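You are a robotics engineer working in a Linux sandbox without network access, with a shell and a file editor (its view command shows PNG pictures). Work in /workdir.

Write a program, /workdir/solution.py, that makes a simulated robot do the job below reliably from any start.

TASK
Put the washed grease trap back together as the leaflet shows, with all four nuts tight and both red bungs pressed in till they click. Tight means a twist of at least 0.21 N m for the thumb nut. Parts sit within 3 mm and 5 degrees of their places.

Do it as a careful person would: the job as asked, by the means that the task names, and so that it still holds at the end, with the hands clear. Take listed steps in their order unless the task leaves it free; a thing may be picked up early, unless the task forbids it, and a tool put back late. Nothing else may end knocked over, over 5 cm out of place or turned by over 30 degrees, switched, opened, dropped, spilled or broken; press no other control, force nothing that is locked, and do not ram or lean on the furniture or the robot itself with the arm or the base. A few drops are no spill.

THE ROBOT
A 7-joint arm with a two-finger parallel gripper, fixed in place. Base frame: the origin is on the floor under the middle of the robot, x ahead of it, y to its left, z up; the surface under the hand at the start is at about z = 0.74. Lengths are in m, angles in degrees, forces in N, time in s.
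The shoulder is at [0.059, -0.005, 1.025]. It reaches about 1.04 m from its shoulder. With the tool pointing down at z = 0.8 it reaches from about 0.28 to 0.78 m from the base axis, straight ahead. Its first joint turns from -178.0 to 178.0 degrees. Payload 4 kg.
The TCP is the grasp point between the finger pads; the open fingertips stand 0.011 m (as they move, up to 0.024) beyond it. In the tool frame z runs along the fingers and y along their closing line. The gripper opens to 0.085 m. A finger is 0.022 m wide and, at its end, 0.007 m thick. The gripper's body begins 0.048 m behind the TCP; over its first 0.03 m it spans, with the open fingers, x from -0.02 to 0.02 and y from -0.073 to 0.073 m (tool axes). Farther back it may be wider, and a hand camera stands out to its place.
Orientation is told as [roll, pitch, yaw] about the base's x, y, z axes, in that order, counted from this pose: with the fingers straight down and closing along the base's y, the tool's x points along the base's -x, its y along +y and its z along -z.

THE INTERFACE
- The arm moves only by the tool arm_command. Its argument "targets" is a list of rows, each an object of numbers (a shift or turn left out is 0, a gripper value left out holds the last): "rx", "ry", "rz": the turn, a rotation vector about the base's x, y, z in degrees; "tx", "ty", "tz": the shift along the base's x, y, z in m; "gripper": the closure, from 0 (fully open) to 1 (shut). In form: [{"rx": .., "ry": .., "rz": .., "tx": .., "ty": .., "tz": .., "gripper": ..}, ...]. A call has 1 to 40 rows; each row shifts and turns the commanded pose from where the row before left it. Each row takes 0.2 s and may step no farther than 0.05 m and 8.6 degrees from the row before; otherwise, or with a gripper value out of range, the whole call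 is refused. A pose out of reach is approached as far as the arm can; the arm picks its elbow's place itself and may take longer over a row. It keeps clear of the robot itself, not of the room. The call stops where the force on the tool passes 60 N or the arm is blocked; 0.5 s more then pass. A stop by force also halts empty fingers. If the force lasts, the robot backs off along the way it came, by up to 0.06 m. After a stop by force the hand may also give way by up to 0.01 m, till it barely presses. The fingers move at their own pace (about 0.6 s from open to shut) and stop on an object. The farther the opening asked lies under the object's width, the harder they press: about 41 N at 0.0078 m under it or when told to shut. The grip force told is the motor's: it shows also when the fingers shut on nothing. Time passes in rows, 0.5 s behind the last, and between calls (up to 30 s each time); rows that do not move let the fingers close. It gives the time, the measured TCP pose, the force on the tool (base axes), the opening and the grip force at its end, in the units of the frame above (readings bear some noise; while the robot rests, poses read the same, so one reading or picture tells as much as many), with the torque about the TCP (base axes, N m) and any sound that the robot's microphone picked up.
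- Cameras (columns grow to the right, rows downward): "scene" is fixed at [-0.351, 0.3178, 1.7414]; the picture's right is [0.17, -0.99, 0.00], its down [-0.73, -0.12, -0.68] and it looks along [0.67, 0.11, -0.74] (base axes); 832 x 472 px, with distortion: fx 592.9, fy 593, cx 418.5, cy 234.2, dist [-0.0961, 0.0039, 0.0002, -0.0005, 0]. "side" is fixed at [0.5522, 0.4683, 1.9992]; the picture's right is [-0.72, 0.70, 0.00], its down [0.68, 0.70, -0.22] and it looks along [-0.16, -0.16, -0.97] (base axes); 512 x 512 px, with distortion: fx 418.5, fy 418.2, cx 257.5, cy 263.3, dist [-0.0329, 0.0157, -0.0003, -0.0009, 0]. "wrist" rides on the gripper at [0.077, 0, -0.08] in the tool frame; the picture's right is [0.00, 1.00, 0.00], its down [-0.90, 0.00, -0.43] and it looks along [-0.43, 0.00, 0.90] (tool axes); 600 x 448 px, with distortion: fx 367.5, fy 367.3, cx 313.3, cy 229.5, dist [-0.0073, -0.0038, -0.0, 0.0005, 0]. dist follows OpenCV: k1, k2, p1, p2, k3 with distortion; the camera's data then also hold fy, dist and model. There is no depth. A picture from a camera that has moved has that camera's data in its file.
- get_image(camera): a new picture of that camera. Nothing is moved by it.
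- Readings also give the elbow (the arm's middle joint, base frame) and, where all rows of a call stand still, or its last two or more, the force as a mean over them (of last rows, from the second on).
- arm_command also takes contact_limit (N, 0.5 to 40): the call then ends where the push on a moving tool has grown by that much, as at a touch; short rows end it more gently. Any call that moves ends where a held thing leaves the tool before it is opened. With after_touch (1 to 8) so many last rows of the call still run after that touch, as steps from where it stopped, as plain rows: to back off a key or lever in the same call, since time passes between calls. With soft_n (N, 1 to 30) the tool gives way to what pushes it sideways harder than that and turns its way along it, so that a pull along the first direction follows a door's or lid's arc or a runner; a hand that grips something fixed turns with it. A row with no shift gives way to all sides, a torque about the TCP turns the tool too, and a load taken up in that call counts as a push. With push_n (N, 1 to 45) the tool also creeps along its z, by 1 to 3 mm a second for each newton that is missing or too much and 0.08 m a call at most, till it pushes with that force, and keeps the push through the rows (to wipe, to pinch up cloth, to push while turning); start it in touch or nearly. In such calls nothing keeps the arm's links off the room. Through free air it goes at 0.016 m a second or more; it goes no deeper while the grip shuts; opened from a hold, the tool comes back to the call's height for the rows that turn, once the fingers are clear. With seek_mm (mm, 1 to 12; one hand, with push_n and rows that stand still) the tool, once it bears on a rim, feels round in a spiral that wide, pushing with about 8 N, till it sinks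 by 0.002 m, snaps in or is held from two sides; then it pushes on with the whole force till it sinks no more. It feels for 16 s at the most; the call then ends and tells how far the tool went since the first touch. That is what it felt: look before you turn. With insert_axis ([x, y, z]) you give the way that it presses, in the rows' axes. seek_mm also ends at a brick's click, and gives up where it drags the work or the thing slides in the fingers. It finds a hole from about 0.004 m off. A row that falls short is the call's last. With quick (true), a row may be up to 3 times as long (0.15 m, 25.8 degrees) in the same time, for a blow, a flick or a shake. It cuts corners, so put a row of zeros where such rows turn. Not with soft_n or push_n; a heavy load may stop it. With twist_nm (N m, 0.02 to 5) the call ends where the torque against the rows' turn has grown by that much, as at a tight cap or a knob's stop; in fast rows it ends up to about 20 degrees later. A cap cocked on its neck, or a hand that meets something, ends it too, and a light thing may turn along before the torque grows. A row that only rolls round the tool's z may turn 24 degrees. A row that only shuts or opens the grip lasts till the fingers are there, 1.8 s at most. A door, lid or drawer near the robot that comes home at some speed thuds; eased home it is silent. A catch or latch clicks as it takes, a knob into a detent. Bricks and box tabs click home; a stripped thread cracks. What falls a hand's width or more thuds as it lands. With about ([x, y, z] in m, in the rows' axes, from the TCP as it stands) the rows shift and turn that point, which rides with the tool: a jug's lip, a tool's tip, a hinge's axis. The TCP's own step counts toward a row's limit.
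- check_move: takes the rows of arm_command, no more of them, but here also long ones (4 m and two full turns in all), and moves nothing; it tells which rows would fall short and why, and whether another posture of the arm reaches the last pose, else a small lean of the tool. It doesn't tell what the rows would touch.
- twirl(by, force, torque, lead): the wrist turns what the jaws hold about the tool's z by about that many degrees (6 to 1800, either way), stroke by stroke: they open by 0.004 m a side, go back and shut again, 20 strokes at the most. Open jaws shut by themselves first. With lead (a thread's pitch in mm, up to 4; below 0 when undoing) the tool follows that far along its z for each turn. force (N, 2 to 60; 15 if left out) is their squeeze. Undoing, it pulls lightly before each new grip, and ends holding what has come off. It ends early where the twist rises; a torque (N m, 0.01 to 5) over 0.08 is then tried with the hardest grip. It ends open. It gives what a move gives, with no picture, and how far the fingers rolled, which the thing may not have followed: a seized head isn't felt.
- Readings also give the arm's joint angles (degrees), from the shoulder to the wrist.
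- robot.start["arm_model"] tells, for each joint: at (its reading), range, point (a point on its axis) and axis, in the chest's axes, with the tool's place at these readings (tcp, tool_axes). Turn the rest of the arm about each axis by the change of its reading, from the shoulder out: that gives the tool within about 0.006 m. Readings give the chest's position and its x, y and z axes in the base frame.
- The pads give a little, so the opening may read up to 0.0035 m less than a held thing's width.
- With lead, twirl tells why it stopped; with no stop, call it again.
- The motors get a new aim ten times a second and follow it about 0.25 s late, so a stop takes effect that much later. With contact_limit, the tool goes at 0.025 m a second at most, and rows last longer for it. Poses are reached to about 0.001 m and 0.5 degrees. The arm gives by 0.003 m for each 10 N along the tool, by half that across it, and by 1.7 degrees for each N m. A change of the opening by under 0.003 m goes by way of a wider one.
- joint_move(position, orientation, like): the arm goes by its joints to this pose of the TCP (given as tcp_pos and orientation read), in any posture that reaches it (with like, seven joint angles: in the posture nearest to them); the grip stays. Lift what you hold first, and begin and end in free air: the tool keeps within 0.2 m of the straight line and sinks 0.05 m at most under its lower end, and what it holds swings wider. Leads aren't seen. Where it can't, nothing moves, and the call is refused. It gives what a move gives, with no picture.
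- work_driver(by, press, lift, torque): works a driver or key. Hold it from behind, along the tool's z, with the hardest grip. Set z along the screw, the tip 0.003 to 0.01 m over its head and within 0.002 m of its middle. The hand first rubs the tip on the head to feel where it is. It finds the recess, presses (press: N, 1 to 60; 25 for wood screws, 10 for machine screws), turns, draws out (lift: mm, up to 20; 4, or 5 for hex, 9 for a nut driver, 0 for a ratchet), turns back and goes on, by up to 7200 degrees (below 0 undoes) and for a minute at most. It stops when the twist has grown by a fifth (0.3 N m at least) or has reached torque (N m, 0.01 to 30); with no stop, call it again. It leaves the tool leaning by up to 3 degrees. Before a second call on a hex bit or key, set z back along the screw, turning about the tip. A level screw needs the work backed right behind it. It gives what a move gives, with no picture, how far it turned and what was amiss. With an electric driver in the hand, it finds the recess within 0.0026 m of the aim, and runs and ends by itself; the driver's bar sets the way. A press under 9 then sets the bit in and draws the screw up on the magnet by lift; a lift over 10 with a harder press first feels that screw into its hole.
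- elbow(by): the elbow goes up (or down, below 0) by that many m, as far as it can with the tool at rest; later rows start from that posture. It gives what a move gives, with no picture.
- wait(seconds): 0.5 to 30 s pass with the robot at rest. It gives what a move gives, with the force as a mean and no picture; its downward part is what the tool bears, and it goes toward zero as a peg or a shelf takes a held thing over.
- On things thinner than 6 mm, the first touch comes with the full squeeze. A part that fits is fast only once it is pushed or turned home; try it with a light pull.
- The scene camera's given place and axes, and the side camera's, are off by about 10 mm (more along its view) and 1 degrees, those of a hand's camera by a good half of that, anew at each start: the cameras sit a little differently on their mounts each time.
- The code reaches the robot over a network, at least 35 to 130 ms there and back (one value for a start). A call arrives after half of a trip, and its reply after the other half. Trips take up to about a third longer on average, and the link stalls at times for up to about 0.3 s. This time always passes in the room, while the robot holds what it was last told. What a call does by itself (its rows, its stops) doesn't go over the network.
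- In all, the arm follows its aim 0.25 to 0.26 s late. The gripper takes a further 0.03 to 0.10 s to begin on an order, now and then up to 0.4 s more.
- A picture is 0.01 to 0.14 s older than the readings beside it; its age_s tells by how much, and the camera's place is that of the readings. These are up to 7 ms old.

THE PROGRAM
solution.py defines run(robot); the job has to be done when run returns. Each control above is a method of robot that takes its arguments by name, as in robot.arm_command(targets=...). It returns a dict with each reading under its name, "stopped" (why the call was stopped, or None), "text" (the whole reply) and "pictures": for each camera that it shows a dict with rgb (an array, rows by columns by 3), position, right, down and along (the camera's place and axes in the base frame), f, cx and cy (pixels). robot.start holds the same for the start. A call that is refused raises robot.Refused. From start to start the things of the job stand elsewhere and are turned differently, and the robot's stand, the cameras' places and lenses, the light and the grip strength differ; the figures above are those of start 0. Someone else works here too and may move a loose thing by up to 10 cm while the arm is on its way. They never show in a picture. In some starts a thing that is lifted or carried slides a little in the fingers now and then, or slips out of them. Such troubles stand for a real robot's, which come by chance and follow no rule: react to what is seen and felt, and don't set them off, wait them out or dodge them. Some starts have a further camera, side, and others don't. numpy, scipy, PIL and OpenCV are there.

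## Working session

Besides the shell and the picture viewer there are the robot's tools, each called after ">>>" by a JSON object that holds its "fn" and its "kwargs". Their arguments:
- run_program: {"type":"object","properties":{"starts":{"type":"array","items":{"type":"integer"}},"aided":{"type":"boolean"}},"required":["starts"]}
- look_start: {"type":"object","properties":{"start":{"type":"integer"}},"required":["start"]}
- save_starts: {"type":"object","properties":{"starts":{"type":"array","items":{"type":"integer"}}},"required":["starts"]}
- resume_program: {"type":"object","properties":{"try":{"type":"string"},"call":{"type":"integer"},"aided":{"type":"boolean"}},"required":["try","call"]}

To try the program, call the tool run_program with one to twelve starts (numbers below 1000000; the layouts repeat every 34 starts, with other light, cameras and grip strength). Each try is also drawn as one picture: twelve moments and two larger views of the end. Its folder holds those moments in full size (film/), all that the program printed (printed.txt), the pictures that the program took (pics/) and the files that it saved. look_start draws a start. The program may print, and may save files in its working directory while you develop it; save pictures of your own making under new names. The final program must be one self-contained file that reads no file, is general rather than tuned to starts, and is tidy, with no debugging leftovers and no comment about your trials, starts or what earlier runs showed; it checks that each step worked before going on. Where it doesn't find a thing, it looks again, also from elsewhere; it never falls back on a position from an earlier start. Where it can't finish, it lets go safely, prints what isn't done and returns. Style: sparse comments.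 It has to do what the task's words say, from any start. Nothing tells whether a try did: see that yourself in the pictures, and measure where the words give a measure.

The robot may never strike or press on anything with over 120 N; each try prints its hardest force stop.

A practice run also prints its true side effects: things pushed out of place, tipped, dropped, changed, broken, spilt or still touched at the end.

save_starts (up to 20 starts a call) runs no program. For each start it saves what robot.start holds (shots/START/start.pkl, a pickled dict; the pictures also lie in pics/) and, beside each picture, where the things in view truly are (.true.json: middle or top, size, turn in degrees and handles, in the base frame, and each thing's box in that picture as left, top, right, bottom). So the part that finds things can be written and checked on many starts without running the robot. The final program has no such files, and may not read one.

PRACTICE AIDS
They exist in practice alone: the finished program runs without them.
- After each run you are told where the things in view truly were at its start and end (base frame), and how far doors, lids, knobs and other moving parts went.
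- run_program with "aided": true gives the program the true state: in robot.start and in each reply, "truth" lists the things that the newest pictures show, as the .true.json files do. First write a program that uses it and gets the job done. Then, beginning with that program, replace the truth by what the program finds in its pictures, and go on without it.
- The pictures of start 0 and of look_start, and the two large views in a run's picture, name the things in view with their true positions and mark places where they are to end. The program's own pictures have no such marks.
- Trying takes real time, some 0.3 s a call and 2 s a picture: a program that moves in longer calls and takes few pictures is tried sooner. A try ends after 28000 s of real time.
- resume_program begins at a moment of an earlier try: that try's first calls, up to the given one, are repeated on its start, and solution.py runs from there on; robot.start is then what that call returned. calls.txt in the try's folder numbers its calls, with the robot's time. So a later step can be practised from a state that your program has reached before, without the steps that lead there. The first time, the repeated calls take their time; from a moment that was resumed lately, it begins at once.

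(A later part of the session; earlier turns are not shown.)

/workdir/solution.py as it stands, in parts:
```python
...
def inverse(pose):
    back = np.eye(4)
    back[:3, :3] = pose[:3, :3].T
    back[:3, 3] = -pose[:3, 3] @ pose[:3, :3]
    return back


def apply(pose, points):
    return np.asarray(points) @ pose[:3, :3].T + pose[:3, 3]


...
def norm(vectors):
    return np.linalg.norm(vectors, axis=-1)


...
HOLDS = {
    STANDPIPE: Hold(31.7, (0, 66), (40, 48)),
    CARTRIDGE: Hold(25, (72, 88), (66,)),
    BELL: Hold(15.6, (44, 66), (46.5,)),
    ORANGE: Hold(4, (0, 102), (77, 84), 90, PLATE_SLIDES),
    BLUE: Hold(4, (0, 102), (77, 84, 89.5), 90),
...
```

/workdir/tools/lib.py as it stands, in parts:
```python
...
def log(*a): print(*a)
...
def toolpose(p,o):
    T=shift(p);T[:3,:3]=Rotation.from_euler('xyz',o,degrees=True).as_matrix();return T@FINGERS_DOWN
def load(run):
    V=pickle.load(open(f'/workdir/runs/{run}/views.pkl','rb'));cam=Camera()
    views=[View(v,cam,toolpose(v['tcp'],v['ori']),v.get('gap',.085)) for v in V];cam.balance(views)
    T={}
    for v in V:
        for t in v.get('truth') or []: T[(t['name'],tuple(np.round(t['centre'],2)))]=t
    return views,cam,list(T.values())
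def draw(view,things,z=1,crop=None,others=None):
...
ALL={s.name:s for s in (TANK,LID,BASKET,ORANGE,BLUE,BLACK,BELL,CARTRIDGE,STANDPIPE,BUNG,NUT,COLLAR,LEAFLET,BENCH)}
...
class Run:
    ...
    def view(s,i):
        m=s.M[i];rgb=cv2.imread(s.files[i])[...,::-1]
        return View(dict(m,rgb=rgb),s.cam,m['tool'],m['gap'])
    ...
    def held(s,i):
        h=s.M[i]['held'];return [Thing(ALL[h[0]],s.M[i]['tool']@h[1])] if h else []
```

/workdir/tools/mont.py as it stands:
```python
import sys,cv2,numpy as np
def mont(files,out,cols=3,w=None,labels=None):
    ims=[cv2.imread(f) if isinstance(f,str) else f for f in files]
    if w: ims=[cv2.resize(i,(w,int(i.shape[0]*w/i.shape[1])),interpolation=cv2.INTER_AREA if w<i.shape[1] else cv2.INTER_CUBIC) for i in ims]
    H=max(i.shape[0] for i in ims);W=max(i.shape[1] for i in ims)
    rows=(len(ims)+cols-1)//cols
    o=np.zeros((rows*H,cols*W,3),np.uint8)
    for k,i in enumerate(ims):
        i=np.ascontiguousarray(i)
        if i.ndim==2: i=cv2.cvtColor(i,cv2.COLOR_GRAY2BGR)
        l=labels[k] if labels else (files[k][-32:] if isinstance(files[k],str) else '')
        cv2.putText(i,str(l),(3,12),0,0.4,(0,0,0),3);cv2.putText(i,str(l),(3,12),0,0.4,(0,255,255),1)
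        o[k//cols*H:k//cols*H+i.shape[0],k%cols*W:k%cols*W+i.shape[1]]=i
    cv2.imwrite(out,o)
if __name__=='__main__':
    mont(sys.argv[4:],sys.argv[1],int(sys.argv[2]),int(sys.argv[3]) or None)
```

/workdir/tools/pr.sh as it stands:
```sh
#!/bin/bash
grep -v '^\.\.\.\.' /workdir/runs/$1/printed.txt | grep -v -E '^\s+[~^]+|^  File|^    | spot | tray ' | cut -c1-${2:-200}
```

```bash
cd /workdir && tools/pr.sh 016_start22 170 | tail -14;  tools/pr.sh 016_start13 170 | grep -v -E ' track | refine | in hand| grip |chosen|=====|stroke|CHECK|seated' | sed -n '4,200p'
```

```text
148 v33 260s seated [-0.265 0.020 1.9] [3.5 3.5 3.4] <err 3.7 -2.3 0.4 t1>
151 v34 264s CHECK orange baffle [0.266 0.42 0.004] 0.177 0.882 <err 0.8 -0.4 0.5 t0>
151 v34 264s track [-0.509 -0.32] 0.624 0.837 0.784
151 v34 264s ===== blue baffle
151 v34 264s chosen 14.6 [0.000 0.089 0.000 0.000] 22 True [0.617 0.218 0.745]
153 v35 268s refine blue baffle [-0.802 0.819 -0.449] 0.362 0.68 <err -0.7 0.2 0.5 t0>
155 v36 270s refine blue baffle [0.044 -0.019 -0.001] 0.453 0.751 <err -0.5 0.1 0.5 t0>
157 v37 272s refine blue baffle [0.032 -0.094 -0.001] 0.467 0.739 <err -0.4 -0.0 0.5 t0>
160 v38 275s grip 4.1 [-0.921 -0.000 114] [-0.719 0.793 114] 0.825 <err 0.4 0.8 0.5 t1>
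162 v38 278s !!  stopped in row 1: the held thing left the tool; the commanded pose is now the measured one [-0.1 0.1 0.8] 0.000
162 v38 278s EXC Traceback (most recent call last):
<run_path>.Failed: the arm was stopped (stopped in row 1: the held thing left the tool; the commanded pose is now the measured one)

162 v38 278s END left 14 real 240 cpu 20.1
35 v15 81s SLID <err -0.1 0.1 0.3 t1>
43 v15 94s caught at 2.9 [0.000 0.4 0.7] <err 0.3 1.7 3.1 t2>
44 v15 96s caught at 2.9 [0.5 0.2 0.3] <err 0.4 1.7 3.1 t2>
71 v21 133s caught at 15.5 [-0.2 0.1 0.9] <err 0.1 0.2 -0.3 t1>
74 v21 136s pecked in [1.1 1.67 0.000] [-0.000 0.000 0.000]
90 v27 163s SLID <err -1.2 -1.3 -8.4 t0>
119 v33 206s caught at 24.9 [-0.1 1.2 -1.5] <err -0.3 -0.2 0.1 t0>
134 v39 229s SLID <err 2.5 -2.2 3.1 t0>
137 v39 232s caught at 112 [-0.8 -0.1 -0.4] <err 2.0 -1.9 3.6 t0>
143 v39 240s pecked in [1.51 -0.985 0.000] [-0.000 -0.000 0.000]
148 v39 249s caught at 2.84 [1.5 0.1 1.1] <err 2.4 -1.8 3.1 t0>
149 v39 250s caught at 2.84 [1.3 -0.8 0.3] <err 2.6 -1.5 3.1 t0>
209 v57 338s SLID <err -0.7 -0.8 0.8 t0>
227 v63 362s SLID <err -0.6 -0.0 -0.2 t0>
227 v63 362s mark [-0.314 0.336 0.000] 0.742
233 v63 371s caught at 14.1 [0.4 -0.4 -0.3] <err -1.3 -0.6 -0.2 t1>
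234 v63 389s seek [-0.797 -0.837 -0.814] [-0.69 0.060 7.39] <err -1.6 -0.1 -1.1 t1>
250 v69 408s mark [-0.487 0.35 0.000] 0.654
266 v75 434s mark [-0.523 -0.759 0.000] 0.362
269 v75 439s caught at 14.9 [-0.9 -0.1 0.7] <err -0.1 -0.0 -0.4 t2>
270 v75 443s !!  stopped in row 3: it sank and bears again, or is held from two sides; the commanded pose is now the measured one [-1.45 -0.98 5.04] 17.4
270 v75 443s seek [-0.811 -1.67 -0.100] [-1.45 -0.98 5.04] <err 0.3 -0.3 -0.3 t3>
286 v81 468s mark [0.028 -0.677 0.000] 0.361
292 v81 477s caught at 15.6 [-0.7 -1.2 0.7] <err -0.5 -0.9 0.3 t1>
293 v81 480s !!  stopped in row 3: it sank and bears again, or is held from two sides; the commanded pose is now the measured one [-0.92 -1.87 4.45] 17.4
293 v81 480s seek [-0.428 -1.05 0.9] [-0.92 -1.87 4.45] <err -0.3 -0.8 -0.3 t8>
309 v87 506s SLID <err 0.6 -1.2 -0.1 t0>
309 v87 506s mark [-0.754 0.32 0.000] 0.695
312 v87 511s nut touch [-0.227 -0.252 6.31] 240 <err 0.1 -1.0 0.0 t0>
316 v87 521s pull [3.09 4.82 -5.44] -0.38 0.000 <err 0.7 0.5 0.1 t0>
360 v87 630s tighten [-0.010 0.030 0.030 0.040 -0.010 0.020 -0.000 0.020] 25.1
385 v87 677s tighten [0.070 0.16 0.16 0.16 0.22 0.24 0.41] 24.9
399 v93 699s mark [-0.432 -0.375 0.000] 0.69
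402 v93 704s nut touch [0.084 0.858 6.5] 100 <err -0.3 0.6 0.2 t0>
406 v93 711s pull [1.33 -2.44 -0.47] -0.77 0.000 <err 0.9 -0.2 0.2 t0>
409 v93 715s nut touch [-3.37 0.051 6.6] 70 <err 0.3 0.7 0.3 t0>
413 v93 721s pull [3.24 -0.13 -1.31] -0.8 0.000 <err 1.3 -0.2 0.2 t0>
416 v93 726s nut touch [-1.07 0.291 6.9] 90 <err -0.3 1.1 0.6 t0>
420 v93 732s pull [1.12 -3.35 -1.65] -1.2 0.000 <err 1.6 -0.4 0.2 t0>
423 v93 737s nut touch [0.382 1.6 6.8] 100 <err -0.9 1.2 0.5 t0>
427 v93 744s pull [2.98 2.31 -2.32] -4 0.000 <err 1.4 -0.4 0.1 t0>
430 v93 748s nut touch [-1.37 2.47 7] 90 <err -0.6 1.4 0.7 t0>
434 v93 754s pull [0.34 -2.59 -0.2] -0.3 0.000 <err 1.5 -0.2 0.6 t0>
437 v93 759s nut touch [-2.86 2.93 7.1] 80 <err -0.2 1.6 0.8 t0>
441 v93 765s pull [1.65 -2.55 -0.9] -1.4 0.000 <err 1.7 -0.3 0.6 t0>
444 v93 769s nut touch [-4.91 2.12 7.1] 70 <err 0.3 1.5 0.8 t0>
448 v93 775s pull [1.43 -3.78 -0.070] -0.1 0.000 <err 1.7 -0.4 0.6 t0>
448 v93 775s EXC Traceback (most recent call last):
<run_path>.Failed: it does not take the thread

448 v93 775s END left 5 real 956 cpu 33.9
```

```bash
cd /workdir && cat > tools/slides.py <<'E'
import sys;sys.path.insert(0,'/workdir/tools')
from lib import *
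np.set_printoptions(precision=0)
for name in sys.argv[1:]:
    L=pickle.load(open(f'runs/{name}/log.pkl','rb'));last=None
    for c,t,p,o,g,tr in L['hist']:
        if p is None: continue
        m=[v for v in L['views'] if v['call']<=c+1]
        h=m[-1]['held'] if m else None
        if not h or h[0]=='bung' or g>HOLDS[ALL[h[0]]].width+.003: last=None;continue
        T=toolpose(p,o);cc=[x for x in tr if h[0].split()[0] in x['name'].split()]
        if not cc: continue
        cc=min(cc,key=lambda x:norm(np.array(x['centre'])-p));q=apply(inverse(T),cc['centre'])*1000
        if last is not None and 1.9<norm(q-last[0]) and norm(last[0])<100: print(name,c,'%.0f'%t,h[0],'d',q-last[0],'tilt',last[1],cc['tilt'],'tool moved',(np.array(p)-last[2])*1000,'gap %.1f'%(g*1000))
        last=(q,cc['tilt'],p)
E
python3 tools/slides.py 016_start1 016_start13 016_start22; awk '$1>=658 && $1<=665' runs/016_start1/trace.txt | sed "s/ j\[.*\]//; s/{'contact_limit': /CL/; s/the force on.*/STOP/" | cut -c1-150; grep -h -B3 -A3 heard runs/008_start1/printed.txt | cut -c1-200 | head -20; ls -l --time-style=full-iso runs/015_start1/log.pkl runs/016*/log.pkl solution.py | cut -c30-; tail -3 runs/016_start1/calls.txt | cut -c1-200
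```

```text
016_start1 347 704 nut d [-2.  1.  1.] tilt 0 0 tool moved [ 1.  0. -0.] gap 27.8
016_start13 33 74 standpipe d [-2.  1.  5.] tilt 0 0 tool moved [ 0. -0. 50.] gap 31.0
016_start13 40 90 standpipe d [-2.  0.  3.] tilt 0 2 tool moved [  0.  -1. -89.] gap 31.0
016_start22 161 277 blue baffle d [-2. -0. 51.] tilt 1 0 tool moved [ 0. -1. 50.] gap 0.0
658 1378.3 n18  p[0.5032, -0.1046, 0.9206] miss[-0.7  0.6 -0.5] [ 0.1  0.  -0.2] F[ 0.2  -0.34 -0.01] T[-0.03, 0.02, 0.01] g32.2/27  
660 1381.1 n4 CL4} p[0.5278, -0.0792, 0.9011] miss[-0.7  0.1 -0. ] [ 0.1 -0.1 -0.1] F[-0.06  0.09  0.02] T[-0.03, -0.02, -0.06] g32.2/27  
661 1382.3 n3 CL4} p[0.5282, -0.0794, 0.9013] miss[-0.3 -0.1  0.2] [ 0.1 -0.1 -0.2] F[-0.01  0.24  0.35] T[0.0, 0.03, -0.01] g32.2/27  
662 1383.6 n2 CL4} p[0.5281, -0.08, 0.8952] miss[-0.4 -0.7  7.1] [ 0.1 -0.1 -0.2] F[-0.7 -0.3 -1.6] T[-0.04, -0.03, 0.01] g32.2/27  stopped in row 2: 
663 1384.9 n2 CL20} p[0.5282, -0.0801, 0.8931] miss[-0.3 -0.8  8. ] [ 0.3 -0.3 -0.2] F[-3.2  1.7 12.9] T[0.03, 0.07, 0.03] g32.2/27  
664 1386.6 n1  p[0.5281, -0.08, 0.8932] miss[-0.4 -0.7  8.1] [ 0.3 -0.2 -0.2] F[-0.2   0.05 -0.1 ] T[0.01, 0.0, 0.03] g38.3/0  
665 1388.4 n6  p[0.5282, -0.0804, 0.9554] miss[-0.3 -1.1  0.3] [ 0.3 -0.3 -0.2] F[-0.02 -0.21  0.42] T[0.0, -0.02, 0.0] g38.3/0  
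press 333.4 [0.5978, 0.0822, 0.8956] [0.1, 0.3, -113.2] F [0.36, 1.29, 7.7] [0.05, -0.03, -0.01] g 0.0312 27.1 []
press 334.7 [0.5979, 0.0821, 0.8951] [0.2, 0.3, -113.2] F [-0.42, 0.93, 10.07] [0.03, -0.01, 0.0] g 0.0312 27.0 []
press 335.9 [0.5979, 0.0821, 0.8946] [0.2, 0.3, -113.2] F [-0.72, 0.98, 12.08] [0.03, 0.03, 0.0] g 0.0312 26.5 []
press 337.1 [0.5978, 0.0821, 0.8919] [0.3, 0.4, -113.2] F [0.2, 1.44, 10.52] [0.06, 0.02, 0.01] g 0.0312 26.7 ['heard: snap']
press 338.4 [0.5978, 0.0822, 0.8914] [0.3, 0.3, -113.2] F [0.0, 1.73, 13.02] [0.01, 0.04, 0.0] g 0.0312 27.7 []
press 339.6 [0.5978, 0.0823, 0.8914] [0.3, 0.3, -113.1] F [-0.65, 1.57, 14.79] [-0.02, 0.04, 0.05] g 0.0312 26.8 []
grip 0.045 341.0 [0.5977, 0.0822, 0.8913] [0.3, 0.3, -113.1] F [0.08, 0.4, -0.2] [0.01, -0.02, 0.0] g 0.0452 0.1 []
830 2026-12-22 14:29:33.290784201 +0000 runs/015_start1/log.pkl
378 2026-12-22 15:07:37.502880545 +0000 runs/016_start1/log.pkl
079 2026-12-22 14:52:05.330841227 +0000 runs/016_start13/log.pkl
026 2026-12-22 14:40:10.174811063 +0000 runs/016_start22/log.pkl
879 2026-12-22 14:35:40.480072931 +0000 solution.py
681 1411.5 s arm_command
682 1413.3 s arm_command
683 1413.5 s get_image
```

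```bash
cd /workdir
cat > /tmp/t9.py <<'E'
import sys;sys.path.insert(0,'/workdir/tools')
from lib import *
r=Run('016_start13');q=Run('016_start22')
mont([draw(x.view(i),x.held(i)) for x,i in ((r,26),(r,27),(r,38),(r,39),(q,32),(q,33))],'v/a.png',3,520)
E
rm -f v/a.png; python3 /tmp/t9.py; for s in 1 13 22; do tools/pr.sh 016_start$s | grep 'in hand' | cut -d' ' -f2,6- | awk '{printf "%s; ", $0}' | sed 's/<err//g; s/ t[0-9]>//g' | cut -c1-1500; echo; done
```

```text
v15 [-0.107 -0.083 -0.24] [0.122 0.117 0.000] 0.68 0.517 0.645  0.1 -0.8 0.3; v21 [0.566 -0.093 -0.3] [0.093 0.034 0.000] 0.591 0.596 0.637  1.0 -0.1 0.6; v27 [0.062 -0.081 0.251] [-0.020 0.113 0.000] 0.605 0.539 0.552  0.2 0.8 0.6; v33 [-0.312 -0.632 -0.323] [0.334 0.172 0.169] 0.744 0.546 0.693  0.3 -0.4 0.4; v39 [3.55 -0.46 -0.287] [0.134 1.72 0.123] 0.729 0.641 0.6  0.2 0.2 -0.1; v45 [-1.05 -0.539 -0.367] [0.199 -0.427 0.116] 0.642 0.623 0.808  0.6 -0.1 0.4; v51 [0.197 -0.241 0.232] [0.072 0.166 -0.116] 0.791 0.664 0.757  0.4 -0.2 0.6; v57 [-0.007 0.012 0.018] [-0.023 -0.155 0.042] 0.75 0.743 0.759  0.1 -0.2 0.6; v63 [-0.212 -0.212 0.479] [0.025 -0.565 -0.000] 0.696 0.621 0.704  0.3 -0.2 -0.6; v69 [-0.233 0.213 0.478] [-0.045 -0.456 0.000] 0.54 0.608 0.685  -0.0 0.4 0.5; v75 [-0.545 -0.019 0.468] [0.004 0.051 -0.000] 0.621 0.663 0.656  0.3 -0.3 -0.0; v81 [0.027 0.057 0.341] [-0.009 -0.123 0.000] 0.668 0.551 0.641  -1.8 0.5 0.1; v87 [-0.34 0.019 0.556] [-0.012 0.044 0.000] 0.685 0.767 0.79  -0.1 -0.4 0.5; v93 [-0.503 0.203 0.441] [-0.084 -0.19 0.000] 0.667 0.637 0.71  0.4 -0.2 0.1; v99 [-0.287 0.331 0.677] [0.034 0.050 0.000] 0.692 0.558 0.726 <far>; v105 [-0.105 -0.022 0.593] [-0.026 0.269 -0.000] 0.526 0.687 0.744  -0.1 -0.1 0.5; v111 [-0.491 0.12 1.01] [0.010 -0.338 0.000] 0.665 0.568 0.735 <?>; v117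 [-2.15 -0.068 3.04] [0.004 -0.987 0.000] 0.617 0.429 0.641 <?>; 

v15 [-1.26 -0.481 4.33] [0.283 -0.143 -0.000] 0.746 0.326 0.848  0.1 -0.1 4.8; v21 [-0.238 -0.424 -0.137] [0.218 0.049 0.000] 0.642 0.567 0.643  0.8 0.5 0.2; v27 [-3.85 -0.066 7.2] [-0.004 1.89 -0.000] 0.699 0.455 0.611  -0.0 -0.1 -0.2; v33 [-0.022 -0.019 -0.029] [0.072 -0.022 -0.053] 0.792 0.782 0.794  0.7 0.1 0.5; v39 [2.78 0.497 -2.93] [-0.129 -0.060 0.156] 0.74 0.413 0.796  0.3 -0.3 0.2; v45 [-0.37 0.144 0.382] [0.035 -0.236 0.089] 0.719 0.66 0.733  0.9 -0.3 0.9; v51 [-0.145 -0.078 -0.279] [0.068 -0.183 -0.019] 0.783 0.814 0.768  -0.8 0.3 0.4; v57 [-0.294 0.312 -0.13] [-0.051 -0.218 0.14] 0.832 0.621 0.817  -0.8 -0.4 0.7; v63 [-0.738 -0.003 0.295] [-0.005 -0.525 0.000] 0.654 0.547 0.704  0.1 0.1 0.1; v69 [-0.295 0.222 0.456] [-0.007 -0.34 0.000] 0.661 0.65 0.712  -0.1 -0.4 0.2; v75 [-0.124 0.19 0.004] [-0.022 -0.423 0.000] 0.754 0.619 0.665  -0.4 0.2 0.2; v81 [-0.226 -0.054 -0.113] [0.009 -0.918 0.000] 0.837 0.703 0.765  0.2 -0.8 0.5; v87 [-0.128 -0.147 -0.314] [-0.003 -0.332 -0.000] 0.668 0.674 0.781  0.7 -1.1 -0.4; v93 [0.142 0.080 0.222] [-0.005 0.224 0.000] 0.757 0.721 0.728  0.4 -0.6 0.0; 

v15 [-1.7 0.303 0.094] [-0.108 -0.999 0.000] 0.651 0.555 0.736  0.8 2.0 0.2; v21 [-0.037 -0.171 0.054] [0.075 -0.079 0.000] 0.66 0.609 0.623  0.7 -0.1 0.4; v27 [0.498 0.26 -0.717] [-0.099 -0.56 0.000] 0.563 0.467 0.592  0.2 1.3 0.6; v33 [-0.109 0.013 0.053] [0.082 -0.061 0.123] 0.634 0.626 0.717  3.3 -1.5 0.4; 
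```

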